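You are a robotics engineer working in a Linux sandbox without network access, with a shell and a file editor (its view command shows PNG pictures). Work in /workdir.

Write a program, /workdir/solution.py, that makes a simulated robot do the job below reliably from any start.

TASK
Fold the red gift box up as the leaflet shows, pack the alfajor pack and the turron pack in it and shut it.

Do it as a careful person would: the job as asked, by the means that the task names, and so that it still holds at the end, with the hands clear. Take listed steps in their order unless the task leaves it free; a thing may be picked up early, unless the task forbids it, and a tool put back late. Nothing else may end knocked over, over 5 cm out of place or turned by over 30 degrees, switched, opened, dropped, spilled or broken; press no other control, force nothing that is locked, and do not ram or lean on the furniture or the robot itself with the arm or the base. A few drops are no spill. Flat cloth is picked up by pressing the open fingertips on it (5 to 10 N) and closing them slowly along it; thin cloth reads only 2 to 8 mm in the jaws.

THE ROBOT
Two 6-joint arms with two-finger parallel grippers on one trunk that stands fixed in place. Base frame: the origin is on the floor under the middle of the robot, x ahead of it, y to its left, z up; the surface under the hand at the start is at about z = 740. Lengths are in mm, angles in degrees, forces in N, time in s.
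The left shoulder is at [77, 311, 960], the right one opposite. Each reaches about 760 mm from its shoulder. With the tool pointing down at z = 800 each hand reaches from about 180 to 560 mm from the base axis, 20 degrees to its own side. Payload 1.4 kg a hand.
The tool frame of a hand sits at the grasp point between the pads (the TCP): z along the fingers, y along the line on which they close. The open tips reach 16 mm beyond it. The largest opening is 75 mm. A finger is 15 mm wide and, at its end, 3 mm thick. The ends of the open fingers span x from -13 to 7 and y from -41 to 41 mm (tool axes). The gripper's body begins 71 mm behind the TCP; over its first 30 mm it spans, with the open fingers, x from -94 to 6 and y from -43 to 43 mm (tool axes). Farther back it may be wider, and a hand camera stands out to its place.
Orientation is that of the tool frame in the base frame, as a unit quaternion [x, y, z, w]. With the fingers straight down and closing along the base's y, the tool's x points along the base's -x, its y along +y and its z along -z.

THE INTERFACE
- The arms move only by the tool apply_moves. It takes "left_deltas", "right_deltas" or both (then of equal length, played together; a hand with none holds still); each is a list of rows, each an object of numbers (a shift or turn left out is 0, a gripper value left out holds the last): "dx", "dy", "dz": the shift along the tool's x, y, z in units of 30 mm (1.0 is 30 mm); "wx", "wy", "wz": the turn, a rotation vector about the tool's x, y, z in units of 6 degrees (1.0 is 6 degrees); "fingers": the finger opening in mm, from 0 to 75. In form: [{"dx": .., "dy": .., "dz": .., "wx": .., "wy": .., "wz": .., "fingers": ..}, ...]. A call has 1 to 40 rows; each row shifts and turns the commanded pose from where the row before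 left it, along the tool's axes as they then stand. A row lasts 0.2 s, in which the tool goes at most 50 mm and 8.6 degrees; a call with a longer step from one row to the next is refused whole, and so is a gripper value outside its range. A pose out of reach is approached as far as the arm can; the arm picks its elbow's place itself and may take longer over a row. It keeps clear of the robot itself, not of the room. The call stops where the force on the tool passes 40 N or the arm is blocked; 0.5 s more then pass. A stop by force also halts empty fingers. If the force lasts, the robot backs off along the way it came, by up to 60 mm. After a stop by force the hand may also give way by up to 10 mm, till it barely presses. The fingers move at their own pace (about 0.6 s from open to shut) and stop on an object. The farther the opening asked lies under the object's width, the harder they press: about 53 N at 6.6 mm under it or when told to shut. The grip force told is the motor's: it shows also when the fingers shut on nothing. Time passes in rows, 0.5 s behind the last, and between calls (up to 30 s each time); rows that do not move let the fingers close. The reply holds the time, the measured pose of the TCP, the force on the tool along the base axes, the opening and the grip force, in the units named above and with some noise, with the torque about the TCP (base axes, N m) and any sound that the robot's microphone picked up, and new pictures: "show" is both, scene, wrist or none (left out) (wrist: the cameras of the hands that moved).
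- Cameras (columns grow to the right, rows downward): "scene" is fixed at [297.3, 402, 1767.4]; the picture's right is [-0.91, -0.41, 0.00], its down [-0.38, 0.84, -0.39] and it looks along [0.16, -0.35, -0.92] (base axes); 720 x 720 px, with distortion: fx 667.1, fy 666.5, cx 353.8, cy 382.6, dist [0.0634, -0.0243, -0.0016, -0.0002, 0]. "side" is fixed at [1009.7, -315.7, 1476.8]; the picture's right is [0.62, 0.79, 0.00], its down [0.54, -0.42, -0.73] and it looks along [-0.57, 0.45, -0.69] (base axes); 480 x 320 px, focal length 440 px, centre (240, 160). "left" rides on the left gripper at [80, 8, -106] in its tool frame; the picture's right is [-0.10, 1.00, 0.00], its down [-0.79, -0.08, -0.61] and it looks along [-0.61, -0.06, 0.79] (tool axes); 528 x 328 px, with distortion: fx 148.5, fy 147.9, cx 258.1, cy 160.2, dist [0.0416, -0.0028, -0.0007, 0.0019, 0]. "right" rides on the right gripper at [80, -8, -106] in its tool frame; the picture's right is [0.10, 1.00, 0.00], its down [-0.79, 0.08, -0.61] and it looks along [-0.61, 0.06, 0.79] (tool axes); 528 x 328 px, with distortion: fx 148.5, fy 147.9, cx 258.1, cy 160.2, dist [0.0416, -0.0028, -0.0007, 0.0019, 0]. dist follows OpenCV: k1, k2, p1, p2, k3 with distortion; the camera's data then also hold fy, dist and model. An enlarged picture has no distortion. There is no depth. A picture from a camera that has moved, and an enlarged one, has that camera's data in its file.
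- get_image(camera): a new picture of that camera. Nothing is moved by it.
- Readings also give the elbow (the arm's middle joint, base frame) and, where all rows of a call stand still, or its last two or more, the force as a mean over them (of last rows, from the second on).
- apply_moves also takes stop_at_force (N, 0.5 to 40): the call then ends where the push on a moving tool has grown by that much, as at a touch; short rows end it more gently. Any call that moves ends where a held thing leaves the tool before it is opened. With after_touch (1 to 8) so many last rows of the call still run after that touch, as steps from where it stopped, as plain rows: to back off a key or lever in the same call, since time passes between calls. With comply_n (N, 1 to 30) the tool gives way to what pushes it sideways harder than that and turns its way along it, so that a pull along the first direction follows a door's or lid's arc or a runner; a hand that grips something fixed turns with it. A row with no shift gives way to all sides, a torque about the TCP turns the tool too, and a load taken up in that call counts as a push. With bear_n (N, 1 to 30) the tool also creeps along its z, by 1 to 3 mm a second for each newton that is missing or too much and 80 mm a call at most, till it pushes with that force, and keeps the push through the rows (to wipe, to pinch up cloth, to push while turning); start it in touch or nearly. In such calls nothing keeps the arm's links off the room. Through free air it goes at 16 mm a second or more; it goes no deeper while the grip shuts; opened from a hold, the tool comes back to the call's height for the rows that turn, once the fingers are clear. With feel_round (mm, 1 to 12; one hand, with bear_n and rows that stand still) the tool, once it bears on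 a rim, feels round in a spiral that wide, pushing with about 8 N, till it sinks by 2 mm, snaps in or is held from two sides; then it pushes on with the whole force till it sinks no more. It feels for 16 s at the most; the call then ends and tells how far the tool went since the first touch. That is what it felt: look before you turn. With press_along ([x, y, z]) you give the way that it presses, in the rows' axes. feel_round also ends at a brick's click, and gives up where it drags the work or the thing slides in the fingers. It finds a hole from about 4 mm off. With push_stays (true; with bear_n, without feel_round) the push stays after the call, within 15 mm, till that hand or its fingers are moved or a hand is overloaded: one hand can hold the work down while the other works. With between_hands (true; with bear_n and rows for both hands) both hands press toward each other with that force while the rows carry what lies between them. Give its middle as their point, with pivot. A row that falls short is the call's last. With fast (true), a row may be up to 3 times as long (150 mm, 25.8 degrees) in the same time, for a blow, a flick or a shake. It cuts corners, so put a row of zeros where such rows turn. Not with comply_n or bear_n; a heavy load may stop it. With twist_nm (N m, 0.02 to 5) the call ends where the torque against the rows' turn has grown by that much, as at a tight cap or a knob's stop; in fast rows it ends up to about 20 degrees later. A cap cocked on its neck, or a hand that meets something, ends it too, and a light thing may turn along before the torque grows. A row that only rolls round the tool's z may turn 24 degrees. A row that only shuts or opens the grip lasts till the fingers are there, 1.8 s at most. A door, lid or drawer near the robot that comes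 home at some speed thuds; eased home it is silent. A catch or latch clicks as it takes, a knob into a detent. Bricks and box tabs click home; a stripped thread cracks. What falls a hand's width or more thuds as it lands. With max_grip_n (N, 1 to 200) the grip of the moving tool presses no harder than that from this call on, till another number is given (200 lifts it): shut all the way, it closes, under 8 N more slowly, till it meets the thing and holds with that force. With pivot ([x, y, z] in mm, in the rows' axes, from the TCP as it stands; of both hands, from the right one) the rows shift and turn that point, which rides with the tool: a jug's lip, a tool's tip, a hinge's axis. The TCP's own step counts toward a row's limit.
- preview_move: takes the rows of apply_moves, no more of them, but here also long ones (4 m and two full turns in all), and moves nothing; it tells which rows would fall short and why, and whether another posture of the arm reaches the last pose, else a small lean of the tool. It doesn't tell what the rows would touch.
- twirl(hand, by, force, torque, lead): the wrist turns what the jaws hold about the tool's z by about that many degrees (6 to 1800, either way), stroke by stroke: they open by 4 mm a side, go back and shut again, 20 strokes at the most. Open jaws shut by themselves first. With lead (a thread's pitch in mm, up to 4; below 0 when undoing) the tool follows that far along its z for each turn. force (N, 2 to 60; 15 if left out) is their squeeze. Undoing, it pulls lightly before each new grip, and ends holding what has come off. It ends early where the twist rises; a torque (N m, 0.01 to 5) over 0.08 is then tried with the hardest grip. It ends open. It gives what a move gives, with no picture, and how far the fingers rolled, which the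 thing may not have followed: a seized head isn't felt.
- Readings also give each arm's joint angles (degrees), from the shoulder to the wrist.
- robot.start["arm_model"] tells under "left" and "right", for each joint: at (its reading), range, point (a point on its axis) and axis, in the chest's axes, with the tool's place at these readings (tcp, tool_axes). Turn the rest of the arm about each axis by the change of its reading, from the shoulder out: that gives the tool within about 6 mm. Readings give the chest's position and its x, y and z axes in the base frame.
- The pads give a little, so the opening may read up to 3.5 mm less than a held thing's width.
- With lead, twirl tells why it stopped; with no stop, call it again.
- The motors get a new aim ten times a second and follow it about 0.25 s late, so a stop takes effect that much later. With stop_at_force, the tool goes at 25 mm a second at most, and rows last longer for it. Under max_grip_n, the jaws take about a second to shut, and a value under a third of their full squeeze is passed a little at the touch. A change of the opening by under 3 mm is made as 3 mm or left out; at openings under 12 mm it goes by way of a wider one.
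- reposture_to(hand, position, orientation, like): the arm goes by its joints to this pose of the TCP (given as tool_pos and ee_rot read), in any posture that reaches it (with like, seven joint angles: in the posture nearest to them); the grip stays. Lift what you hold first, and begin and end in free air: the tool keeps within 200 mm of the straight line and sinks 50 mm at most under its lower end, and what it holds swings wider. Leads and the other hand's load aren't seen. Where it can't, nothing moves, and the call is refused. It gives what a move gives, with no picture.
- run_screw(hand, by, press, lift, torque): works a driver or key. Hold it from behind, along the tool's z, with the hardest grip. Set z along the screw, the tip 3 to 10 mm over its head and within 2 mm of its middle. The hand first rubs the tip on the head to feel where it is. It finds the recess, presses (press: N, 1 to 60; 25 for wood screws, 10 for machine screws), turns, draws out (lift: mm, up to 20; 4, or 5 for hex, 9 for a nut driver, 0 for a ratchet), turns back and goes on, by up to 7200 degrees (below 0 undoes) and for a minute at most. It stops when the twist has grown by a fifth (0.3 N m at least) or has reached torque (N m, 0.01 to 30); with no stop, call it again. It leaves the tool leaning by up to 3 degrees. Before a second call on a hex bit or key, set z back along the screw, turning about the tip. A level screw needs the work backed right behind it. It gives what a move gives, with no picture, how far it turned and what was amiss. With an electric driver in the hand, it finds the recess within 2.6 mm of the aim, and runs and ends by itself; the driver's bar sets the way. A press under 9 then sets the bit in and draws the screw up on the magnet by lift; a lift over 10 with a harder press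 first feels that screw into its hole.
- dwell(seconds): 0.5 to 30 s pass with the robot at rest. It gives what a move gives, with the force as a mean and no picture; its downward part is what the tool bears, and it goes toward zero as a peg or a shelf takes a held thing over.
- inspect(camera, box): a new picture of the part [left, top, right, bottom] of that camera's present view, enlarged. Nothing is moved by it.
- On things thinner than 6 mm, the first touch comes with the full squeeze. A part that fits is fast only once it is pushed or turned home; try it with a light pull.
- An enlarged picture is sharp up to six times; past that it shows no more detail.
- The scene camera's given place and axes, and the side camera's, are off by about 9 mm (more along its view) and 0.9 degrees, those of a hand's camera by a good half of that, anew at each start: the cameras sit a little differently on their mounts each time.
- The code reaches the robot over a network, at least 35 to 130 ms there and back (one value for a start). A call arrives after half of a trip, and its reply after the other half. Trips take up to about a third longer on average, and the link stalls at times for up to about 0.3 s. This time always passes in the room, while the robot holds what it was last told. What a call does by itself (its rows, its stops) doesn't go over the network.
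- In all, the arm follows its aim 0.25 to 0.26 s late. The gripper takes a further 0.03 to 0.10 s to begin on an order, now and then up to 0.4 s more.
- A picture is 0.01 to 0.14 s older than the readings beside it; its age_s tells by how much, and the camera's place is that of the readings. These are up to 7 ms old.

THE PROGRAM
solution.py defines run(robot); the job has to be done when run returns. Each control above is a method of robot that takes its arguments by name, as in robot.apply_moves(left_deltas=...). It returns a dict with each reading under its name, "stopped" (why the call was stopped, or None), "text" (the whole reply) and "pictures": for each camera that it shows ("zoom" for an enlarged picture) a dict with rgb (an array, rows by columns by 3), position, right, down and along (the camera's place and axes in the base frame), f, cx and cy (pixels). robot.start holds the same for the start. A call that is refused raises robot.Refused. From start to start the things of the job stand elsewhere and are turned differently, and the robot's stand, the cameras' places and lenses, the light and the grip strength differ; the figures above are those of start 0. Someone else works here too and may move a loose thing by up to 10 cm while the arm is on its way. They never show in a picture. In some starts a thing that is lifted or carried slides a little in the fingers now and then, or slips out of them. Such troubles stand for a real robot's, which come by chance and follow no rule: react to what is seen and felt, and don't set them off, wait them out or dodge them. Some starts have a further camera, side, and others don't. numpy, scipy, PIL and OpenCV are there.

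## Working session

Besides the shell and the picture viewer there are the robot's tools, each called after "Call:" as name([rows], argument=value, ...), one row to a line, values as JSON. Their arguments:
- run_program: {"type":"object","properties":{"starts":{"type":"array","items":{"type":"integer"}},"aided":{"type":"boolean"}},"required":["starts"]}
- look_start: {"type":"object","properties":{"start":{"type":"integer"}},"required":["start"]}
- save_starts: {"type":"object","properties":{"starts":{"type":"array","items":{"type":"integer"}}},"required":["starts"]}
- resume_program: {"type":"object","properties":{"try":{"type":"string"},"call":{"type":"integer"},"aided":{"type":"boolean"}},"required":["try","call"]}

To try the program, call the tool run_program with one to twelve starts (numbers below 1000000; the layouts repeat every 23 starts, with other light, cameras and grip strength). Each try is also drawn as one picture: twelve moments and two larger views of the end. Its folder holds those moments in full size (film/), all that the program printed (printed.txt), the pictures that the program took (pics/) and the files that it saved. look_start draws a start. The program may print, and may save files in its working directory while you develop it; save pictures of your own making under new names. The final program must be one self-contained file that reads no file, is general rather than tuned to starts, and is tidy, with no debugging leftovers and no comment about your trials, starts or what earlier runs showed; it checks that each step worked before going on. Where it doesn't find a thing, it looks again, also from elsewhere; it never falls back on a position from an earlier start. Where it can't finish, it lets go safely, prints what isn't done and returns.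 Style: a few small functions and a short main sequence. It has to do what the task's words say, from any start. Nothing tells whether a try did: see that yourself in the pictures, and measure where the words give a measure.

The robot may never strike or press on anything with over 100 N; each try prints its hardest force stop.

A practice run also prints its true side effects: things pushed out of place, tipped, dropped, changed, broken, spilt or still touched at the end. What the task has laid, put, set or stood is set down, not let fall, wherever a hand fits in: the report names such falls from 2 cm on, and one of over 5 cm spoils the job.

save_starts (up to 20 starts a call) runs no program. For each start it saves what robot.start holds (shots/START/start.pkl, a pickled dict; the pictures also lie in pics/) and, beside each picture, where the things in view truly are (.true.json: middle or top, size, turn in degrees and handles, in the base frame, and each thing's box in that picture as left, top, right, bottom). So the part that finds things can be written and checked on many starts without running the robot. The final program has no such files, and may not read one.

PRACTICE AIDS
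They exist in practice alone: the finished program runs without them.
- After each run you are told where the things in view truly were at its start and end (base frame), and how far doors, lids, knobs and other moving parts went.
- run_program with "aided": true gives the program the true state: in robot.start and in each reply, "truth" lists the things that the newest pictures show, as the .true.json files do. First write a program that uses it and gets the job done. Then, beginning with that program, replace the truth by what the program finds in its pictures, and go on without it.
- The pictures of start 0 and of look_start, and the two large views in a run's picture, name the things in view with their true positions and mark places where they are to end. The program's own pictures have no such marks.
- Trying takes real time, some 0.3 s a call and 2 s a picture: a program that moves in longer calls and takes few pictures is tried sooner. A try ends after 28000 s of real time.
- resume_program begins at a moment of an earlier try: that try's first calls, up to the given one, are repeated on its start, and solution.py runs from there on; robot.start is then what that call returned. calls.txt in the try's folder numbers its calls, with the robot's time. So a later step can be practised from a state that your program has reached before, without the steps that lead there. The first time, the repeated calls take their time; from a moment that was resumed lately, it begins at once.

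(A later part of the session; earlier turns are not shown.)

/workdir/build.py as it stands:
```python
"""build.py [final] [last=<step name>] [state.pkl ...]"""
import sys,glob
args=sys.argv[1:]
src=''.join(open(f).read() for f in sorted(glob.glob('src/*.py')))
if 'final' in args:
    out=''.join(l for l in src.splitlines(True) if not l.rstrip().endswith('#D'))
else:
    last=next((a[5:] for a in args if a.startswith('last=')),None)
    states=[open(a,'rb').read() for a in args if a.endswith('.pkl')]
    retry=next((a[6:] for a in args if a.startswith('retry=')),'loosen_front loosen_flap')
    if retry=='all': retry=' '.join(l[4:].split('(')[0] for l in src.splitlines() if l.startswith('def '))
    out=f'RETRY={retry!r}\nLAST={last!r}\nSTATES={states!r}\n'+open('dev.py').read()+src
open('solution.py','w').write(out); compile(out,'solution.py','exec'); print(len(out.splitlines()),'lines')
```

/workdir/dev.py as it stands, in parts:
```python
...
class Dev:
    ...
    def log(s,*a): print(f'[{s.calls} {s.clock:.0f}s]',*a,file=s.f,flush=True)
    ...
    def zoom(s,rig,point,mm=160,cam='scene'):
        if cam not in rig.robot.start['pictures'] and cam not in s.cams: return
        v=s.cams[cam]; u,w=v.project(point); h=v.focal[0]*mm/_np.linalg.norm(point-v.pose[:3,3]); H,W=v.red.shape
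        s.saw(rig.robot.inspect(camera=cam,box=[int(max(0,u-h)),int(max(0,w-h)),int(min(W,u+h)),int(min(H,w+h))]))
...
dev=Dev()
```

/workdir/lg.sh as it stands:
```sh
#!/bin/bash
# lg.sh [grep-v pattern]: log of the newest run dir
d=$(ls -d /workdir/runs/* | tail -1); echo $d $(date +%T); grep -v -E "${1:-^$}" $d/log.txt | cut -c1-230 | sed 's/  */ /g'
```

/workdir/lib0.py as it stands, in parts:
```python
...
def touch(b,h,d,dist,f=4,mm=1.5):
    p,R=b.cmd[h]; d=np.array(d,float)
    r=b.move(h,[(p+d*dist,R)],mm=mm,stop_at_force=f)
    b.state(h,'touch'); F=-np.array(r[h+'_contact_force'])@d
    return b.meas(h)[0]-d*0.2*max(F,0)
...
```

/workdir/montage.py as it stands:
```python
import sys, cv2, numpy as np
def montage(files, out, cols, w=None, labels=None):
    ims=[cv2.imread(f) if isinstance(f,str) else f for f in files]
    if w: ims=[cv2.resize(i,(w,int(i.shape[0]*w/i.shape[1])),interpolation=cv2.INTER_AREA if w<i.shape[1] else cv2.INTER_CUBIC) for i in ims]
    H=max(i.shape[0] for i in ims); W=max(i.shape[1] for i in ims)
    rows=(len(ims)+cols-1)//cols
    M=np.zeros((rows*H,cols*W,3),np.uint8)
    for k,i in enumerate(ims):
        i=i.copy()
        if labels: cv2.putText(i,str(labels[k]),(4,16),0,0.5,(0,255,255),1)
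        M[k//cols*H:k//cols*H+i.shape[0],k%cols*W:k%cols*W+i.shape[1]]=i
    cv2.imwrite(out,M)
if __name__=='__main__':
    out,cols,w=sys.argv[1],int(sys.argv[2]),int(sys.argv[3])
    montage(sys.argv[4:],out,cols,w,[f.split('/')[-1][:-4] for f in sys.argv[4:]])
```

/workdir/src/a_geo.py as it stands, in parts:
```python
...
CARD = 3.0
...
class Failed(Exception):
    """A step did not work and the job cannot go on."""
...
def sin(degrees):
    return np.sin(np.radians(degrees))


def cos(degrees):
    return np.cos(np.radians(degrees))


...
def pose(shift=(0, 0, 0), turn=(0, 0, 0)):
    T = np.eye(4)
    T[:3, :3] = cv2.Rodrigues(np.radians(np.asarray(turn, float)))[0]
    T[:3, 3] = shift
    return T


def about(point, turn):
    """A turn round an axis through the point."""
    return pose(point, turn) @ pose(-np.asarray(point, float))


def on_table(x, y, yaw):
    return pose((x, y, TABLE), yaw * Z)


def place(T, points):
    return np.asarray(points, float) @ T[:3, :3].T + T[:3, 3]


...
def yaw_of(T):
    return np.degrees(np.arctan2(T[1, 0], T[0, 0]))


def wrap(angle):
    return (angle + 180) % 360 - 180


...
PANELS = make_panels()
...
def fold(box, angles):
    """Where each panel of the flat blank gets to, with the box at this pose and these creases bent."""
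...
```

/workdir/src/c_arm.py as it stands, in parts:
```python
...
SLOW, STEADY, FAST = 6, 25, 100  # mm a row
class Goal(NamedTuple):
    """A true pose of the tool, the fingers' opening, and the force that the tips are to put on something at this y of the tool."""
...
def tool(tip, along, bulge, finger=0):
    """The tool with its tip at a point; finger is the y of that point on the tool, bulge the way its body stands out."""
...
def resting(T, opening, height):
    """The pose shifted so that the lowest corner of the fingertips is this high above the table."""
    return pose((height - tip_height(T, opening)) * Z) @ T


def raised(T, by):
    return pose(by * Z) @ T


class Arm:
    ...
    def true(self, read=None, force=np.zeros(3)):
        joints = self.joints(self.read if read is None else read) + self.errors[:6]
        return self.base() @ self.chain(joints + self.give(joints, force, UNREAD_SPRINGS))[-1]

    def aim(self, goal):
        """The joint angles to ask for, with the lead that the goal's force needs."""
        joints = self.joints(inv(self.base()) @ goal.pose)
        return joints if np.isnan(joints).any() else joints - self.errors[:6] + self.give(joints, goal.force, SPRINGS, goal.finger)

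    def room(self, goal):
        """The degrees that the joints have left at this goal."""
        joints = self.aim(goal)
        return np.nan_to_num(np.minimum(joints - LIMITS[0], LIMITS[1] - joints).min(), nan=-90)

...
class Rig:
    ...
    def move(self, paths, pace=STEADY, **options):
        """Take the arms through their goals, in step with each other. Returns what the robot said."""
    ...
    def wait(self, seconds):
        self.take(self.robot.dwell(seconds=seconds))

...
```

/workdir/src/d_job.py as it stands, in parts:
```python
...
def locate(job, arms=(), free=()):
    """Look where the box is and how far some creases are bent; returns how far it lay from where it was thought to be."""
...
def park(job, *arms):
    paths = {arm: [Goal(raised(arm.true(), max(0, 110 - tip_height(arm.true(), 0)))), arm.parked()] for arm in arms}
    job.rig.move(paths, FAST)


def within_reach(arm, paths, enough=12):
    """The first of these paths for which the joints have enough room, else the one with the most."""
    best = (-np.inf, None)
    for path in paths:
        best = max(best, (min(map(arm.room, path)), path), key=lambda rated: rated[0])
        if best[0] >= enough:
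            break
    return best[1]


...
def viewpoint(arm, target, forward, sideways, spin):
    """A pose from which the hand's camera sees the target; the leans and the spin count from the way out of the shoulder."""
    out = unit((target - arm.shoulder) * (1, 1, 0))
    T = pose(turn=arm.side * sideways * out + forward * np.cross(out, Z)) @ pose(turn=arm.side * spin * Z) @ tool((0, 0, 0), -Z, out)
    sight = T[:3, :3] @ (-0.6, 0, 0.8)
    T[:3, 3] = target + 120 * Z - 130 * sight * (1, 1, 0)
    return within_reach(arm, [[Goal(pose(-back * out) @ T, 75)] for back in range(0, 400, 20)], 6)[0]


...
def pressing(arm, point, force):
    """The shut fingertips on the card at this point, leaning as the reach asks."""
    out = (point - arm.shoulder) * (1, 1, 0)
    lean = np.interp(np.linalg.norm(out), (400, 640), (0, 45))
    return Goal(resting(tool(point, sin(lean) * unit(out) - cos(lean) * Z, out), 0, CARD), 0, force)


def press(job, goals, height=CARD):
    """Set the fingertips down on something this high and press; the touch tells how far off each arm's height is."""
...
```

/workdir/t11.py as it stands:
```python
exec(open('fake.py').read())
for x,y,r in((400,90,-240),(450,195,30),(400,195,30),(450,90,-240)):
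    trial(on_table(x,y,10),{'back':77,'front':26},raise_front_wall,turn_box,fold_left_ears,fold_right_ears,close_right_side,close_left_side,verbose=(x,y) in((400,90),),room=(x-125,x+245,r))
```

View /workdir/v/m.png

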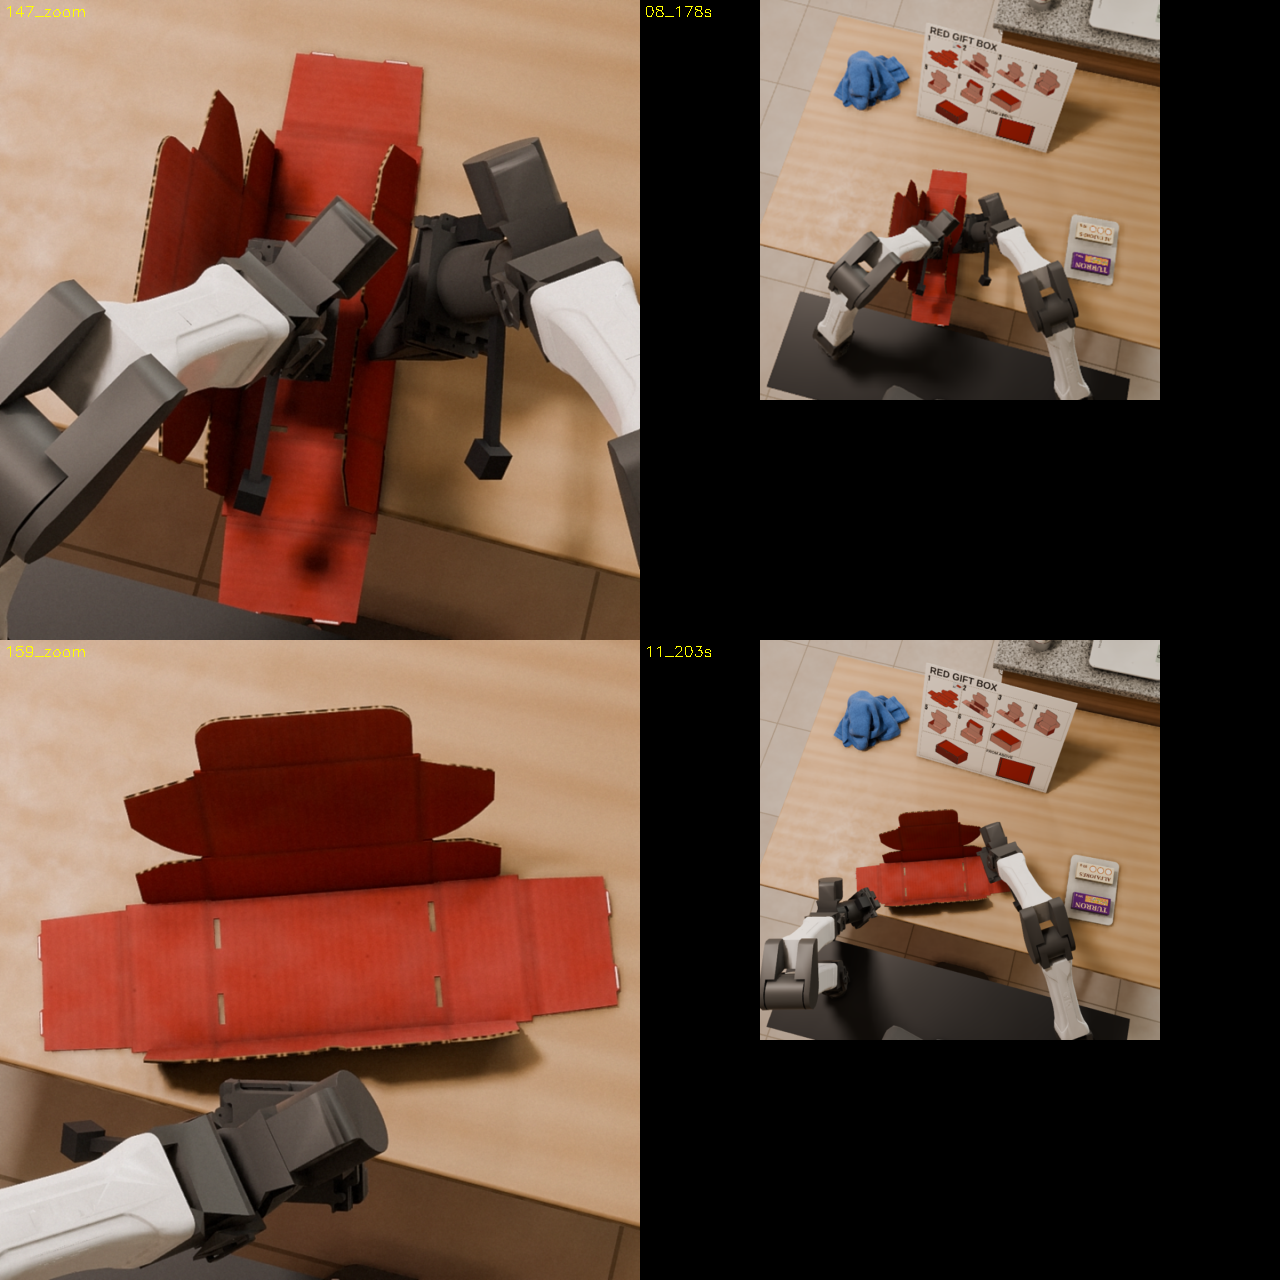

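```bash
cd /workdir && python3 - <<'EOF'
import re
def sub(f,a,b,n=1):
    s=open(f).read(); assert s.count(a)>=1,(f,a); open(f,'w').write(s.replace(a,b) if n==0 else s.replace(a,b,n))
sub('src/c_arm.py','''        """The degrees that the joints have left at this goal."""
        joints = self.aim(goal)''','''        """The degrees that the joints have left at this goal, or at the worst of these goals."""
        if not isinstance(goal, Goal):
            return min(map(self.room, goal))
        joints = self.aim(goal)''')
sub('src/d_job.py','best = max(best, (min(map(arm.room, path)), path), key=lambda rated: rated[0])','best = max(best, (arm.room(path), path), key=lambda rated: rated[0])')
sub('src/d_job.py','[[Goal(pose(-back * out) @ T, 75)] for back in range(0, 400, 20)], 6)[0]','[Goal(pose(-back * out) @ T, 75) for back in range(0, 400, 20)], 6)')
EOF
cat > src/e_fold.py <<'EOF'


# ---------------------------------------------------------------- bending creases

class Touch(NamedTuple):
    """A fingertip's place in the plane across a crease: out along the flat panel and up from its underside.

    The fingers point in, slope degrees below the flat panel; aside is how far that fingertip lies outside the tool's axis.
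    """
    out: float
    up: float
    slope: float
    force: tuple = (0, 0)
    fingers: float = 0
    aside: float = 0


def across(job, arm, panel, offset, legs, least=0):
    """Goals for lists of touches, offset along a panel's crease. The hand leans along the crease as little as its reach allows."""
    parent, crease, way, _ = PANELS[panel]
    frame = fold(job.box, job.angles)[parent]
    origin = place(frame, (*crease, 0) + offset * abs(np.cross(Z, way)))
    out, up = frame[:3, :3] @ way, frame[:3, 2]
    side = np.cross(up, out)
    side *= np.sign(side @ (origin - arm.shoulder))
    choices = sorted(product(range(0, 49, 12), range(least, 49, 12)), key=sum)

    def goal(touch, leans):
        lean = np.interp(touch.slope, (20, 80), leans)
        along = -cos(lean) * (cos(touch.slope) * out + sin(touch.slope) * up) + sin(lean) * side
        tip = origin + touch.out * out + (touch.up + 6 * sin(lean) * sin(touch.slope)) * up
        finger = np.sign(np.cross(side, -up) @ out) * touch.aside
        return Goal(tool(tip, along, side, finger), touch.fingers, touch.force[0] * out + touch.force[1] * up, finger)

    return within_reach(arm, ([[goal(touch, leans) for touch in leg] for leg in legs] for leans in choices))


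def pushing(angle, radius, slope, force=2):
    """The shut fingertips behind a panel that is bent by this angle."""
    return Touch(radius * cos(angle) + 4 * sin(angle), radius * sin(angle) - 4 * cos(angle) + CARD / 2, slope,
                 (-force * sin(angle), force * cos(angle)))


def hover(job, plan, height=50, eyes=()):
    """Bring the hands over the first goals that plan() gives, and follow the box if it is no longer there."""
    for _ in range(3):
        job.rig.move({arm: within_reach(arm, ([Goal(raised(goal.pose, height + by), goal.fingers) for by in (more, 0)] for more in (50, 25, 0)), 3)
                      for arm, goal in plan().items()}, FAST)
        if locate(job, eyes) < 15:
            return
    raise Failed("the box does not stay in its place")


def let_go(job, arm, height=90):
    T = arm.true()
    job.rig.move({arm: [Goal(raised(T, 8)), Goal(raised(T, height))]})


def pinch_up(job, panel, offset, length, angle=55):
    """Bend a flat panel open with one hand: a fingertip bears down by the crease, the other grips the edge, and the hand tilts."""
    arm, width = job.rig.left, length + 10

    def astride(press, fingers):
        return Touch(length / 2 - 1, CARD / 2, 87.5, (0, -press), fingers)

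    def tilted(by, fingers=length - 12):
        return Touch(-7, CARD, 87.5 + by, (0, -22 - by / 12), fingers, -length / 2 - 1.2 - 3.5 * cos(by))

    def plan():
        return across(job, arm, panel, offset, [
            [astride(6, width)],
            [astride(6, length - 12), astride(18, length - 12)],
            [*map(tilted, (0, 2, 4, 7))],
            [*map(tilted, np.linspace(10, angle, 10))],
            [tilted(angle, width), tilted(angle, width)._replace(up=25, force=(0, 0))]])

    hover(job, lambda: {arm: plan()[0][0]}, 30, [arm])
    press(job, {arm: plan()[0][0]}, 0)
    _, *bend, release = plan()
    for leg in bend:
        job.rig.move({arm: leg}, SLOW, max_grip_n=11)
    held = arm.opening > length - 7.5
    dev.zoom(job.rig, arm.true()[:3, 3], 120)  #D
    job.rig.move({arm: release}, max_grip_n=200)
    let_go(job, arm, 60)
    if not held:
        raise Failed(f"the {panel} slipped off the fingertip")
    job.angles[panel] = 26


def crease(job, arm, path, back, seconds=6):
    """Push a panel along the path, give its crease time to set, and ease off along the way back."""
    job.rig.move({arm: path}, 15)
    dev.zoom(job.rig, job.box[:3, 3], 260)  #D
    job.rig.wait(seconds)
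    job.rig.move({arm: back})


def loosen_front(job):
    park(job, job.rig.right)
    pinch_up(job, "front", -25, 65)


def loosen_flap(job):
    pinch_up(job, "flap", 0, 57.4)


def raise_back_wall(job):
    """The right hand holds the floor down. The left swings the lid up taut by its flap, then pushes the wall itself over."""
    left, right = job.rig.arms

    def holding():
        return across(job, right, "front", 0, [[Touch(-34, CARD + 2, 46, (0, -16))]])[0][0]

    def by_flap(angle, pull=0, fingers=0, depth=33):
        slope = max(38, angle - 14)
        return Touch(180 * cos(angle) + depth * cos(slope), 180 * sin(angle) + depth * sin(slope) + CARD / 2, slope,
                     (pull * cos(angle), pull * sin(angle)), fingers)

    def plan():
        return across(job, left, "back", 0, [
            [by_flap(0, 0, 44, 70), by_flap(0, 0, 44), by_flap(0)],
            [by_flap(angle, 4.5) for angle in range(5, 106, 10)],
            [by_flap(90, 2), by_flap(75, 1), by_flap(62), by_flap(62, 0, 40), by_flap(60, 0, 40, 80)]])

    hover(job, lambda: {right: holding(), left: plan()[0][0]})
    press(job, {right: holding()})
    grip, swing, back = plan()
    job.rig.move({left: grip})
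    if left.opening < 1:
        raise Failed("the flap is not between the fingers")
    crease(job, left, swing, back, 3)
    arc = [pushing(angle, 55, slope, 3) for angle, slope in ((50, 14), (65, 20), (80, 32), (95, 44), (110, 48), (125, 52), (140, 55))]
    under, push, back = across(job, left, "back", 0, [
        [Touch(215, 165, 35), Touch(150, 85, 15), Touch(60, 40, 14)], arc, arc[-2:2:-1] + [Touch(20, 58, 40), Touch(150, 110, 50)]])
    job.rig.move({left: under})
    crease(job, left, push, back)
    job.angles.update(back=80, flap=0)
    locate(job, free=["back", "lid", "flap"])
    let_go(job, right)
    if job.angles["back"] < 60:
        raise Failed("the back wall does not stand")


def raise_front_wall(job):
    left, right = job.rig.arms

    def holding():
        return Goal(resting(job.box @ tool((-25, 21, 0), (sin(18), 0, -cos(18)), X), 0, CARD), 0, -14 * Z)

    arc = [pushing(angle, 52, 48, 1 + angle / 50) for angle in range(20, 141, 15)]
    above, push, back = across(job, right, "front", -25, [
        [Touch(80, 60, 48)], [Touch(80, 35, 48), Touch(77, 5, 48), Touch(54, 5, 48)] + arc, arc[-3:2:-2] + [Touch(60, 70, 48)]])
    job.rig.move({left: [Goal(job.box @ tool(tip, X - Z, X)) for tip in ((30, 230, 260), (30, 0, 260))]}, FAST)
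    job.rig.move({left: [Goal(raised(holding().pose, 30))], right: above}, FAST)
    press(job, {left: holding()})
    crease(job, right, push, back)
    job.angles["front"] = 82
    locate(job, free=["front"])
    if job.angles["front"] < 65:
        raise Failed("the front wall does not stand")
    let_go(job, left, 200)
    park(job, right)


# ---------------------------------------------------------------- ears and side walls

def outward(arm):
    """The side of the box, along its x, that is this arm's once the lid stands away from the robot."""
    return -arm.side


def by_front_wall(job, course, seconds=0):
    """Grip the front wall with the left hand and take the box along the two lists of poses that course() gives, resting between them."""
    arm = job.rig.left

    def legs(lean):
        grip = fold(np.eye(4), job.angles)["front"] @ tool((-24, -98, CARD / 2), (sin(lean), cos(lean), 0), X)
        there, back = course()
        end = (there + back)[-1]
        return [[Goal(job.box @ grip @ pose(-45 * Z), 36), Goal(job.box @ grip, 36), Goal(job.box @ grip, 0)],
                [Goal(box @ grip, 0) for box in there],
                [Goal(box @ grip, 0) for box in back]
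                + [Goal(end @ grip, 30), Goal(end @ grip @ pose(-45 * Z), 30), Goal(end @ pose(-40 * Y) @ grip @ pose(-60 * Z), 30)]]

    def plan():
        return within_reach(arm, map(legs, (0, 15, 30, 45, -15)))

    hover(job, lambda: {arm: plan()[0][0]}, 0, [arm])
    (grip, there, back), end = plan(), sum(course(), [])[-1]
    job.rig.move({arm: grip})
    if arm.opening < 1:
        raise Failed("the front wall is not between the fingers")
    crease(job, arm, there, back, seconds)
    job.box = end


def sliding(start, target):
    turn = wrap(yaw_of(target) - yaw_of(start))
    return [on_table(*(start + k * (target - start))[:2, 3], yaw_of(start) + k * turn) for k in np.linspace(0, 1, 8)]


def rolling(box, side):
    """Poses that tip the box onto a flat side wall, which bends that wall's crease, and poses that set it back."""
    poses = [box @ about((side * 93.2, 0, 0), side * angle * Y) for angle in range(0, 61, 10)]
    return poses, poses[::-1]


def station(job, y, room):
    """A place for the box with its lid away from the robot, at least this far from what lies to the right."""
    return on_table(min(max(410, job.near + 85), job.far - 235), max(y, job.right + room), -80)


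def turn_box(job):
    def course():
        target = station(job, 130, 250)
        aside = on_table(*target[:2, 3], yaw_of(job.box))
        return sliding(job.box, aside)[1::3] + sliding(aside, target), []

    by_front_wall(job, course, 0.5)
    park(job, job.rig.left)


def fold_ears(job, arm, helper):
    """Sweep both ears of the arm's side in, while the helper pins the other side wall to the table."""
    s = outward(arm)
    side = "right" if s > 0 else "left"
    ears = ("front", 1, 58, 0.05), ("back", -1, 38, 0.5)

    def sweep(wall, toward, slope, forward):
        ear, y = f"{side} {wall} ear", -toward * 99

        def behind(angle, radius=42, gap=3, force=1):
            frame = fold(job.box, {**job.angles, ear: angle})[ear]
            tip = place(frame, (s * (90 + radius), y, -gap))
            along = job.box[:3, :3] @ (-s * cos(slope), forward, -sin(slope))
            return Goal(tool(tip, along, Z), 0, force * frame[:3, 2])

        return ([behind(0, 75, 16, 0), behind(0, 47, 16, 0), behind(0, 47), *map(behind, range(15, 136, 15))],
                [behind(105), behind(75, 42, 12, 0), behind(60, 50, 50, 0)])

    def holding():
        return pressing(helper, place(job.box, (-s * 185, -10, 0)), -14 * Z)

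    hover(job, lambda: {arm: sweep(*ears[0])[0][0], helper: holding()}, 30, [arm])
    press(job, {helper: holding()})
    for wall, *how in ears:
        crease(job, arm, *sweep(wall, *how), 4)
        job.angles[f"{side} {wall} ear"] = 78
    let_go(job, helper, 60)
    locate(job, [arm], [f"{side} front ear", f"{side} back ear"])
    let_go(job, arm, 60)


def fold_left_ears(job):
    fold_ears(job, job.rig.left, job.rig.right)


def fold_right_ears(job):
    fold_ears(job, job.rig.right, job.rig.left)
    park(job, job.rig.right)


def lock_side(job, arm, helper):
    """Push the outer wall up with one finger, roll the inner wall over with the other, and squeeze its tabs home."""
    s = outward(arm)
    side = "right" if s > 0 else "left"

    def holding():
        return Goal(resting(job.box @ tool((-s * 20, 0, 0), (s * sin(36), 0, -cos(36)), s * X), 0, CARD), 0, -14 * Z)

    def fork(slope, up, fingers):
        return Touch(0, up, slope, (-1.5, 0), fingers, fingers / 2)

    def plan():
        return across(job, arm, f"{side} outer", -10, [
            [Touch(140, 55, 25), Touch(64, 26, 25), pushing(35, 62, 23), pushing(48, 62, 20)],
            [pushing(62, 60, 17), pushing(76, 56, 14), pushing(92, 52, 12)],
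            [fork(12, 52, 24), fork(12, 52, 48), fork(31, 51, 48)],
            [fork(slope, 51, 48) for slope in (50, 69, 88)],
            [fork(88, up, fingers) for up, fingers in ((44, 44), (38, 36), (33, 27), (29, 18))],
            [fork(89, 27, 10)._replace(fingers=0)] * 2,
            [fork(89, 27, 10)._replace(fingers=30), fork(89, 100, 10)._replace(fingers=30)]], 24)

    hover(job, lambda: {arm: plan()[0][0], helper: Goal(holding().pose @ pose(-80 * Z), 0)}, 10, [arm])
    press(job, {helper: holding()})
    *legs, release = plan()
    said = ""
    for leg in legs:
        said += job.rig.move({arm: leg}, 12, max_grip_n=25)
        dev.zoom(job.rig, job.box[:3, 3], 150, "side")  #D
    job.rig.move({arm: release}, max_grip_n=200)
    job.rig.move({helper: [Goal(raised(holding().pose @ pose(-back * Z), 5)) for back in (0, 90)]})
    job.angles.update({f"{side} {part}": 90 for part in ("outer", "top", "inner", "front ear", "back ear")}, front=89, back=89)
    park(job, job.rig.right)
    locate(job)
    if "click" not in said:
        dev.log("no click")  #D


def close_right_side(job):
    by_front_wall(job, lambda: rolling(job.box, 1), 3)
    job.angles["right outer"] = 33
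    lock_side(job, job.rig.right, job.rig.left)


def close_left_side(job):
    def course():
        target = station(job, 60, 160)
        over, back = rolling(target, -1)
        return sliding(job.box, target)[1::2] + over, back

    by_front_wall(job, course, 3)
    job.angles["left outer"] = 33
    lock_side(job, job.rig.left, job.rig.right)
EOF
sed -i "s/{'back':77,'front':26}/{'back':77,'front':26}/" t11.py; python3 t11.py
```

```text
    4 raise_front_wall/press/press:l [ 47 354 221 288  99  66] l.lid
    5 raise_front_wall/crease:r [ 46 354 221 178  18  30] r.front
    7 raise_front_wall/let_go:l [ 26 354 221 260  98  69] l.lid
    9 turn_box/by_front_wall/hover:l [  7 259 300 543  99 153]
    10 turn_box/by_front_wall:l [ 12 259 288 545  99 109] l.front
    11 turn_box/by_front_wall/crease:l [ 12 259 247 560  99 109] l.Lwing l.flap l.front l.lid
    12 turn_box/by_front_wall/crease:l [ 12 259 235 607  99 109] l.flap l.lid
    24 fold_ears/press/press:l [ 52 363 267 420  99  85] l.Lwing
    25 fold_ears/press/press:l [ 55 363 267 420  99  72] l.Lwing
    30 fold_right_ears/fold_ears/let_go:l [ 46 413 268 449  99  28] l.Lwing
    34 close_right_side/by_front_wall:l [ 12 259 264 772  99  53] l.front
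    35 close_right_side/by_front_wall/crease:l [ 11 259 274 477  99  53] l.front
    36 close_right_side/by_front_wall/crease:l [ 11 251 221 477  99  53] l.front
    40 close_right_side/lock_side:r [ 18 388 300 404  99  16] r.Rinner
    41 close_right_side/lock_side:r [ 14 388 300 375  93  24] r.Rinner
    42 close_right_side/lock_side:r [ 14 388 300 333  54  27] r.Rinner r.Router r.Rtop r.Rwing
    44 close_right_side/lock_side:r [ 49 381 259 175  17  43] r.RFear
    45 close_right_side/lock_side:r [ 53 383 262 188  31  43] r.RFear
    46 close_right_side/lock_side:r [ 47 383 262 189  32  43] r.RFear
    50 close_left_side/by_front_wall:l [ 12 259 297 623  99 116] l.front
    51 close_left_side/by_front_wall/crease:l [ 12 259 271 562  99  54] l.front
    52 close_left_side/by_front_wall/crease:l [ 12 259 258 541  99  54] l.front
    53 close_left_side/lock_side/hover:lr [ 13 275 209 548  99  54] l.Lwing
    55 lock_side/press/press:r [ 23 333 209 495  99  37] r.RBear r.RFear r.Rinner r.Router r.Rtop r.floor r.front
    56 close_left_side/lock_side:l [ 19 333 209 407  99  15] l.Linner
    57 close_left_side/lock_side:l [ 17 352 228 378  91  23] l.Linner
    58 close_left_side/lock_side:l [ 18 357 235 335  56  27] l.Linner l.Louter l.Ltop l.Lwing
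    59 close_left_side/lock_side:l [ 35 351 233 177  14  37] l.Lwing l.lid
    60 close_left_side/lock_side:l [ 51 353 233 177  15  37] l.LFear
    61 close_left_side/lock_side:l [ 51 353 232 190  29  37] l.LFear
    62 close_left_side/lock_side:l [ 51 352 232 191  30  37] l.LFear
    63 close_left_side/lock_side:r [ 49 352 237 195  41  39] r.RBear r.Rinner r.Rtop r.floor r.front
[400.  90.] -240 room,wristx,gripx,wristgap,gripgap,bodyz [  7 251 209 175  14  15] at [ 9 36 54 43 59 56] t=159
FAILED fold_right_ears the right hand cannot reach [397. 196. 801.]
[450. 195.] 30 room,wristx,gripx,wristgap,gripgap,bodyz [  0 259 213 173  15  20] at [17 13 14  5  5 19] t=66
FAILED fold_right_ears the right hand cannot reach [397. 196. 801.]
[400. 195.] 30 room,wristx,gripx,wristgap,gripgap,bodyz [  0 259 213 177  15  20] at [17  1 14  5  5 19] t=66
[450.  90.] -240 room,wristx,gripx,wristgap,gripgap,bodyz [ 11 251 209 175  14  15] at [36 36 53 43 59 56] t=159
```

```bash
cd /workdir && python3 build.py last=close_right_side runs/026_start6/state_raise_front_wall.pkl
```

```text
1074 lines
```

Call:
resume_program(try="026_start6", call=114, aided=true)

```text
start 6: the program ran to its end; ended at 306 s after 84 calls; force stops 0; side effects: none; picture: runs/028_start6/film.png
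truly, at the start (base frame, mm): red gift box middle [442.0, 113.0, 741.0], turned -122.0 degrees; alfajor pack middle [537.0, -306.0, 758.0], turned 93.0 degrees; red gift box inside top [445.0, 111.0, 743.0], turned -122.0 degrees; turron pack middle [447.0, -311.0, 758.0], turned 93.0 degrees; red gift box left front ear middle [427.0, 260.0, 741.0], turned to -0.0 degrees (shut 90.0, open 0.0); sweets board middle [492.0, -308.0, 744.0], turned 93.0 degrees; red gift box front wall middle [365.0, 161.0, 741.0], turned to 0.0 degrees (shut 90.0, open 0.0); red gift box left inner wall middle [546.0, 281.0, 741.0], turned to 0.0 degrees (shut 90.0, open 0.0); red gift box left wall top middle [528.0, 251.0, 741.0], turned to 0.0 degrees (shut 90.0, open 0.0); red gift box left outer wall middle [509.0, 220.0, 741.0], turned to -0.0 degrees (shut 90.0, open 0.0)
truly, at the end (base frame, mm): red gift box middle [419.0, 133.0, 741.0], turned -76.0 degrees; alfajor pack middle [537.0, -306.0, 758.0], turned 93.0 degrees; red gift box inside top [423.0, 134.0, 743.0], turned -76.0 degrees; turron pack middle [447.0, -311.0, 758.0], turned 93.0 degrees; red gift box left back ear middle [444.0, 240.0, 780.0], turned to 72.2 degrees (shut 90.0, open 0.0); red gift box left front ear middle [350.0, 216.0, 780.0], turned to 75.2 degrees (shut 90.0, open 0.0); red gift box left outer wall middle [389.0, 255.0, 742.0], turned to 0.0 degrees (shut 90.0, open 0.0); red gift box left lid wing middle [503.0, 263.0, 852.0], turned to 0.3 degrees (shut 90.0, open 0.0); red gift box back wall middle [490.0, 151.0, 771.0], turned to 64.4 degrees (shut 90.0, open 0.0); red gift box left wall top middle [380.0, 290.0, 742.0], turned to -0.4 degrees (shut 90.0, open 0.0); red gift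 box front wall middle [350.0, 116.0, 771.0], turned to 68.1 degrees (shut 90.0, open 0.0); red gift box lid middle [528.0, 160.0, 852.0], turned to -0.5 degrees (shut 90.0, open 0.0); red gift box left inner wall middle [372.0, 324.0, 742.0], turned to 0.3 degrees (shut 90.0, open 0.0); red gift box right inner wall middle [445.0, 28.0, 826.0], turned to 51.5 degrees (shut 90.0, open 0.0); red gift box tuck flap middle [565.0, 169.0, 929.0], turned to -1.1 degrees (shut 90.0, open 0.0); red gift box right back ear middle [491.0, 50.0, 780.0], turned to 71.8 degrees (shut 90.0, open 0.0)
truly, parts that move: red gift box left front ear turns from 90 (shut) to 0 (open) degrees: -0 at the start, -1.1 to 132.8 on the way, 75.2 at the end; red gift box front wall turns from 90 (shut) to 0 (open) degrees: 0 at the start, 0 to 134.8 on the way, 68.1 at the end; red gift box left inner wall turns from 90 (shut) to 0 (open) degrees: 0 at the start, -0.1 to 0.5 on the way, 0.3 at the end; red gift box left wall top turns from 90 (shut) to 0 (open) degrees: 0 at the start, -0.4 to 0 on the way, -0.4 at the end; red gift box left outer wall turns from 90 (shut) to 0 (open) degrees: -0 at the start, -0.2 to 0.1 on the way, 0 at the end; red gift box back wall turns from 90 (shut) to 0 (open) degrees: 76.8 at the start, 63.7 to 76.8 on the way, 64.4 at the end; red gift box lid turns from 90 (shut) to 0 (open) degrees: -0.5 at the start, -0.5 to -0.5 on the way, -0.5 at the end; red gift box tuck flap turns from 90 (shut) to 0 (open) degrees: -1.2 at the start, -1.2 to -1.1 on the way, -1.1 at the end
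```

```bash
cd /workdir && ./lg.sh | sed -e "s/'//g" -e 's/ wall//g' | tail -n +8; ls runs/028_start6/pics | grep png | tr '\n' ' '
```

```text
[119 168s] drop left 1.2
[120 172s] R tip [369.4 80.5 774.6] off [-0.7 -4.4 -3.4] F [ 0.6 -4.6 3.1] w 0.0
[121 172s] truth ([398.0, 121.0, 741.0], 8.0, 0) {front: 134.5, back: 76.8}
[123 180s] R tip [380.5 -12.3 806.9] off [ 0.8 -0.5 -3.1] F [ 1. 0.2 -0.4] w 0.0
[124 180s] truth ([398.0, 121.0, 741.0], 8.0, 0) {front: 78.6, back: 76.8, left front ear: -1.1, right front ear: -1.1}
[124 180s] scene fit [392.7 109.4] 5.6 [208, 208] {front: 79}
[125 183s] L tip [356.9 132.7 940.6] off [-2.3 0.8 -2. ] F [-0.2 -0.4 -0.8] w 0.0
[126 185s] R tip [ 233.8 -478.6 964.3] off [ 3.8 1.4 -0.7] F [ 0.7 -0.8 0.4] w 0.0
[126 185s] === state before turn_box call 126
[127 186s] L tip [364.1 34.7 824.5] off [-0.3 2.8 2. ] F [-0.6 -0.9 0. ] w 36.0
[128 186s] truth ([398.0, 121.0, 741.0], 8.0, 0) {front: 78.6, back: 76.8, tuck flap: -1.2, left front ear: -1.1, right front ear: -1.1}
[128 186s] scene fit [392.6 109.3] 5.7 [169, 169] {}
[129 186s] truth ([398.0, 121.0, 741.0], 8.0, 0) {front: 78.6, back: 76.8, tuck flap: -1.2, left front ear: -1.1, right front ear: -1.1}
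[129 186s] hand fit [390.4 108.8] 5.4 104 {}
[130 189s] L tip [370.5 43.1 779.1] off [-2.2 2.5 -0.7] F [-0.4 1.3 -0.3] w 2.4
[131 195s] L tip [343.1 140.7 780.1] off [ 2.6 -1.4 0.3] F [ 0.5 -0.5 0.9] w 2.4
[132 195s] truth ([420.0, 137.0, 742.0], -78.0, 0) {front: 78.3, back: 73.5, left front ear: -1.1, right front ear: -1.1}
[134 198s] L tip [288.2 149.2 836.6] off [ 0.4 0.6 -0.2] F [0.7 0.4 0.4] w 29.6
[135 200s] L tip [229.5 479.2 961.9] off [-0.5 -0.8 -3.1] F [ 0.1 -0.7 -0.5] w 29.6
[135 200s] === state before fold_left_ears call 135
[136 202s] L tip [299.3 277. 807.3] off [ 0.3 -0.9 -0.3] F [-0.4 -0.3 1.2] w 0.0
[136 202s] R tip [431.3 -50.7 774.7] off [-1. 3.2 0.8] F [0. 0.5 0.2] w 0.0
[137 202s] truth ([420.0, 137.0, 741.0], -78.0, 0) {front: 78.2, left front ear: -1.1, right front ear: -1.1}
[137 202s] scene fit [415.1 125.1] -79.7 [141, 145] {}
[138 202s] truth ([420.0, 137.0, 741.0], -78.0, 0) {front: 78.2, left front ear: -1.1, right front ear: -1.1}
[138 202s] hand fit [412.9 125.9] -79.6 145 {}
[139 203s] R tip [435.4 -53.4 750.6] off [-1.1 4.5 0.7] F [0.4 0.7 0. ] w 0.0
[140 204s] R tip [436.3 -54.6 745.3] off [-0.2 3.2 1.4] F [ 0.2 1.4 18.1] w 0.0
[140 204s] drop right -1.4
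[141 208s] L tip [366. 183.4 787.1] off [-1.9 1.2 0.2] F [-1.2 0.5 0.7] w 0.0
[142 208s] truth ([420.0, 137.0, 742.0], -78.0, 0) {front: 74.7, back: 73.5, left front ear: 132.8, right front ear: -1.1}
[144 215s] L tip [336.8 275.8 782.2] off [ 1.1 1.8 -1.9] F [ 0.9 -1.1 -0.8] w 0.0
[145 220s] L tip [438.3 195.5 788.3] off [ 0. 0.4 -0.2] F [-1.1 0. 0.3] w 0.0
[146 220s] truth ([420.0, 137.0, 742.0], -78.0, 0) {back: 63.7, left front ear: 75.4, right front ear: -1.1, left back ear: 126.3}
[148 226s] L tip [433.4 293.2 785.3] off [-2.2 0.8 0.6] F [-1.2 -0.7 0.2] w 0.0
[149 228s] R tip [433.2 -56.2 797.8] off [-0.4 0.3 -1.9] F [ 0.8 0.3 -1.3] w 0.0
[150 228s] truth ([420.0, 137.0, 742.0], -78.0, 0) {left front ear: 75.3, right front ear: -1.1, left back ear: 72.4}
[150 228s] scene fit [412.1 124.4] -80.5 [125, 120] {left front ear: 82, left back ear: 66}
[151 228s] truth ([420.0, 137.0, 742.0], -78.0, 0) {left front ear: 75.3, right front ear: -1.1, left back ear: 72.4}
[151 228s] hand fit [412.3 123.3] -79.7 65 {left front ear: 71, left back ear: 65}
[152 230s] L tip [432.9 295.2 844.5] off [-1.3 0.8 -1.4] F [-0.1 -0.6 -1.1] w 0.0
[152 230s] === state before fold_right_ears call 152
[153 232s] R tip [359. -53.8 807.1] off [-0.5 0.2 -0.4] F [0.1 0.5 0.9] w 0.0
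[153 232s] L tip [369.5 303.7 775.3] off [0.1 0.2 2.3] F [0. 0. 0.1] w 0.0
[154 232s] truth ([420.0, 137.0, 742.0], -78.0, 0) {front: 74.5, left front ear: 75.3, right front ear: -1.1, left back ear: 72.4}
[154 232s] scene fit [411.9 126.2] -80.4 [94, 93] {}
[155 232s] truth ([420.0, 137.0, 742.0], -78.0, 0) {front: 74.5, left front ear: 75.3, right front ear: -1.1, left back ear: 72.4}
[155 232s] hand fit [417.5 123.7] -80.2 145 {}
[156 233s] L tip [374.5 305.1 751.1] off [-1.6 0.8 2.1] F [-1. 0.2 0.6] w 0.0
[157 234s] L tip [377.3 305.2 744.3] off [1.2 0.9 1.3] F [ 1.7 -0.8 18.5] w 0.0
[157 234s] drop left 2.5
[158 238s] R tip [392. 53.4 784.1] off [-2.6 -1.9 -2.9] F [-1.6 -2.1 0.4] w 0.0
[159 238s] truth ([420.0, 137.0, 742.0], -78.0, 0) {front: 75.3, back: 63.7, left front ear: 75.3, right front ear: 131.1, left back ear: 72.4}
[161 244s] R tip [397.6 -43.8 781.9] off [ 1.4 -1.8 -2.2] F [ 1.1 -0.1 -0.9] w 0.0
[162 249s] R tip [465. 67.5 789.1] off [-0.2 -0. 0.5] F [-1.2 -1. 0.4] w 0.0
[163 249s] truth ([420.0, 137.0, 742.0], -78.0, 0) {back: 64.4, left front ear: 75.3, right front ear: 75.1, left back ear: 72.4, right back ear: 124.0}
[165 256s] R tip [494.8 -24.6 784.1] off [-1.3 0.1 -0.5] F [-0.5 -0.4 0.5] w 0.0
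[166 257s] L tip [374.2 305.3 800.9] off [-1. 0.1 -0.1] F [ 0. 0.4 -1.4] w 0.0
[167 257s] truth ([420.0, 137.0, 742.0], -78.0, 0) {left front ear: 75.3, right front ear: 75.1, left back ear: 72.3, right back ear: 71.0}
[167 257s] scene fit [414.3 124.9] -79.6 [101, 101] {right front ear: 81, right back ear: 66}
[168 257s] truth ([420.0, 137.0, 742.0], -78.0, 0) {left front ear: 75.3, right front ear: 75.1, left back ear: 72.3, right back ear: 71.0}
[168 257s] hand fit [413.7 125.5] -79.4 61 {right front ear: 69, right back ear: 64}
[169 259s] R tip [494.2 -24.2 841.5] off [-0.9 0.7 -2.6] F [-1.1 0.4 -0.1] w 0.0
[170 261s] R tip [ 233. -479.2 959.9] off [ 3. 0.8 -5.1] F [ 0.2 -0.4 -1. ] w 0.0
[170 261s] === state before close_right_side call 170
[171 263s] L tip [332.9 168.4 811.2] off [0.5 1.3 0.2] F [2.1 0.6 0.3] w 36.0
[172 263s] truth ([420.0, 137.0, 742.0], -78.0, 0) {front: 74.5, back: 64.4, left front ear: 75.3, right front ear: 75.1, left back ear: 72.3, right back ear: 71.0}
[172 263s] scene fit [411.4 124.2] -78.7 [108, 98] {}
[173 263s] truth ([420.0, 137.0, 742.0], -78.0, 0) {front: 74.5, back: 64.4, left front ear: 75.3, right front ear: 75.1, left back ear: 72.3, right back ear: 71.0}
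[173 263s] hand fit [408.3 125.5] -79.0 38 {}
[174 266s] L tip [339.1 138. 781.3] off [0.4 1.5 1.5] F [-0.8 0.2 0.3] w 2.4
[175 269s] L tip [356.1 44.1 863. ] off [-0.3 -1. 1.6] F [-0.6 1.2 2.6] w 2.4
[176 269s] truth ([426.0, 89.0, 821.0], -75.0, 59) {front: 77.1, back: 65.0, left front ear: 75.3, right front ear: 79.8, right outer: 58.8, left back ear: 72.3, right back ear: 73.4, right t
[178 277s] L tip [283.4 169.8 821.7] off [-0.1 0.9 0.2] F [0.6 0.3 0.2] w 29.6
[179 279s] R tip [ 442.4 -105. 803.9] off [-0.6 0.3 -1.2] F [ 1.6 -0.6 -1.3] w 0.0
[179 279s] L tip [394.4 193.2 821.4] off [-1. 1.9 0.2] F [-0.6 1. -0.2] w 0.0
[180 279s] truth ([419.0, 133.0, 741.0], -76.0, 0) {front: 79.0, back: 65.2, left front ear: 75.2, right front ear: 74.6, right outer: 28.8, left back ear: 72.3, right top: 1.2}
[180 279s] scene fit [415.4 116.7] -78.9 [108, 111] {}
[181 279s] truth ([419.0, 133.0, 741.0], -76.0, 0) {front: 79.0, back: 65.2, left front ear: 75.2, right front ear: 74.6, right outer: 28.8, left back ear: 72.3, right top: 1.2}
[181 279s] hand fit [418.8 117.9] -78.5 112 {}
[182 281s] L tip [412.7 139. 751.5] off [-2.1 1.5 -1.1] F [-0.9 -0.3 0.3] w 0.0
[183 282s] L tip [414.5 139.7 745.6] off [-0.4 2.3 -1. ] F [ 0.8 2.2 15.9] w 0.0
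[183 282s] drop left 1.5
[184 286s] R tip [436.1 -18.8 784.3] off [-0.5 0.2 -1.1] F [-0.1 -0.6 -0.2] w 0.0
[185 286s] truth ([419.0, 133.0, 741.0], -76.0, 0) {front: 78.5, back: 65.2, left front ear: 75.2, right front ear: 74.9, right outer: 44.5, left back ear: 72.3, right back ear: 70.5, right t
[186 288s] R tip [427.1 23.2 795.7] off [-1. 0.7 1.8] F [-0.8 -2.2 0.7] w 0.0
[187 288s] truth ([419.0, 133.0, 741.0], -76.0, 0) {front: 73.9, back: 65.0, left front ear: 75.2, right front ear: 88.5, right outer: 86.9, left back ear: 72.3, right back ear: 88.1}
[188 290s] R tip [429.4 38.5 815.5] off [4.2 1.8 3.2] F [ 1.1 -1.5 1.2] w 47.9
[189 290s] truth ([419.0, 133.0, 741.0], -76.0, 0) {front: 73.3, back: 65.2, left front ear: 75.2, right front ear: 110.0, right outer: 95.8, left back ear: 72.2, right back ear: 103.5, right
[190 293s] R tip [426.8 54. 801.4] off [4. 5.9 7.2] F [-1.7 -3.2 6.6] w 47.9
[191 293s] truth ([419.0, 133.0, 741.0], -76.0, 0) {front: 70.1, back: 65.1, left front ear: 75.2, right front ear: 119.0, right outer: 99.0, left back ear: 72.2, right back ear: 114.3, right
[192 294s] R tip [429.7 55.6 799.3] off [ 3.8 22.2 27.5] F [-8.3 -4. 27.2] w 36.4
[193 294s] truth ([419.0, 133.0, 741.0], -76.0, 0) {front: 68.7, back: 65.0, left front ear: 75.2, right front ear: 124.4, right outer: 99.8, left back ear: 72.2, right back ear: 112.8, right
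[194 295s] R tip [430.2 55.2 798.6] off [ 3.5 25.7 29. ] F [-6.5 -3.4 27.8] w 36.0
[195 295s] truth ([419.0, 133.0, 741.0], -76.0, 0) {front: 68.9, back: 65.0, left front ear: 75.2, right front ear: 124.0, right outer: 99.6, left back ear: 72.2, right back ear: 112.4, right
[196 302s] R tip [424.8 35.6 839.8] off [-1.8 6.1 -2.7] F [-1.2 -1.5 0.2] w 29.9
[197 303s] L tip [402.4 191.3 822.7] off [-1.8 1.9 -1.6] F [-0.1 -0.9 -1.8] w 0.0
[198 306s] R tip [ 232. -484.5 965.3] off [ 2. -4.5 0.3] F [ 0.1 -0.3 -0.5] w 29.9
[199 306s] truth ([419.0, 133.0, 741.0], -76.0, 0) {front: 68.1, back: 64.4, tuck flap: -1.1, left front ear: 75.2, left back ear: 72.2, right back ear: 71.8, right inner: 51.5}
[199 306s] scene fit [405.4 117.8] -80.8 [74, 45] {}
[199 306s] no click
[199 306s] === state before end call 199
148_zoom.png 151_scene.png 155_scene.png 156_left.png 159_zoom.png 165_scene.png 166_left.png 170_zoom.png 175_zoom.png 180_scene.png 181_left.png 184_scene.png 185_right.png 189_zoom.png 194_zoom.png 198_scene.png 199_right.png 203_scene.png 204_left.png 207_zoom.png 212_scene.png 213_right.png 217_zoom.png 219_zoom.png 221_zoom.png 223_zoom.png 226_zoom.png 228_zoom.png 232_scene.png 
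```

```bash
cd /workdir && grep -E "^\[(176|18[0579]|19[1359]) " runs/028_start6/log.txt | grep truth | sed -e "s/'//g" -e 's/ wall//g' -e 's/  */ /g' | grep -o -E "^\[[0-9]+|right (outer|top|inner): [-0-9.]+" | tr '\n' ' '; P=runs/028_start6/pics; python3 montage.py v/m.png 3 450 $P/207_zoom.png $P/217_zoom.png $P/219_zoom.png $P/221_zoom.png $P/223_zoom.png $P/226_zoom.png $P/228_zoom.png $P/213_right.png $P/232_scene.png
```

```text
[176 right outer: 58.8 right top: 1.3 [180 right outer: 28.8 right top: 1.2 [185 right outer: 44.5 right top: 1.3 right inner: 1.2 [187 right outer: 86.9 [189 right outer: 95.8 right top: 13.7 right inner: 10.8 [191 right outer: 99.0 right top: 42.1 right inner: 55.2 [193 right outer: 99.8 right top: 22.7 right inner: 79.3 [195 right outer: 99.6 right top: 20.9 right inner: 81.5 [199 right inner: 51.5 
```

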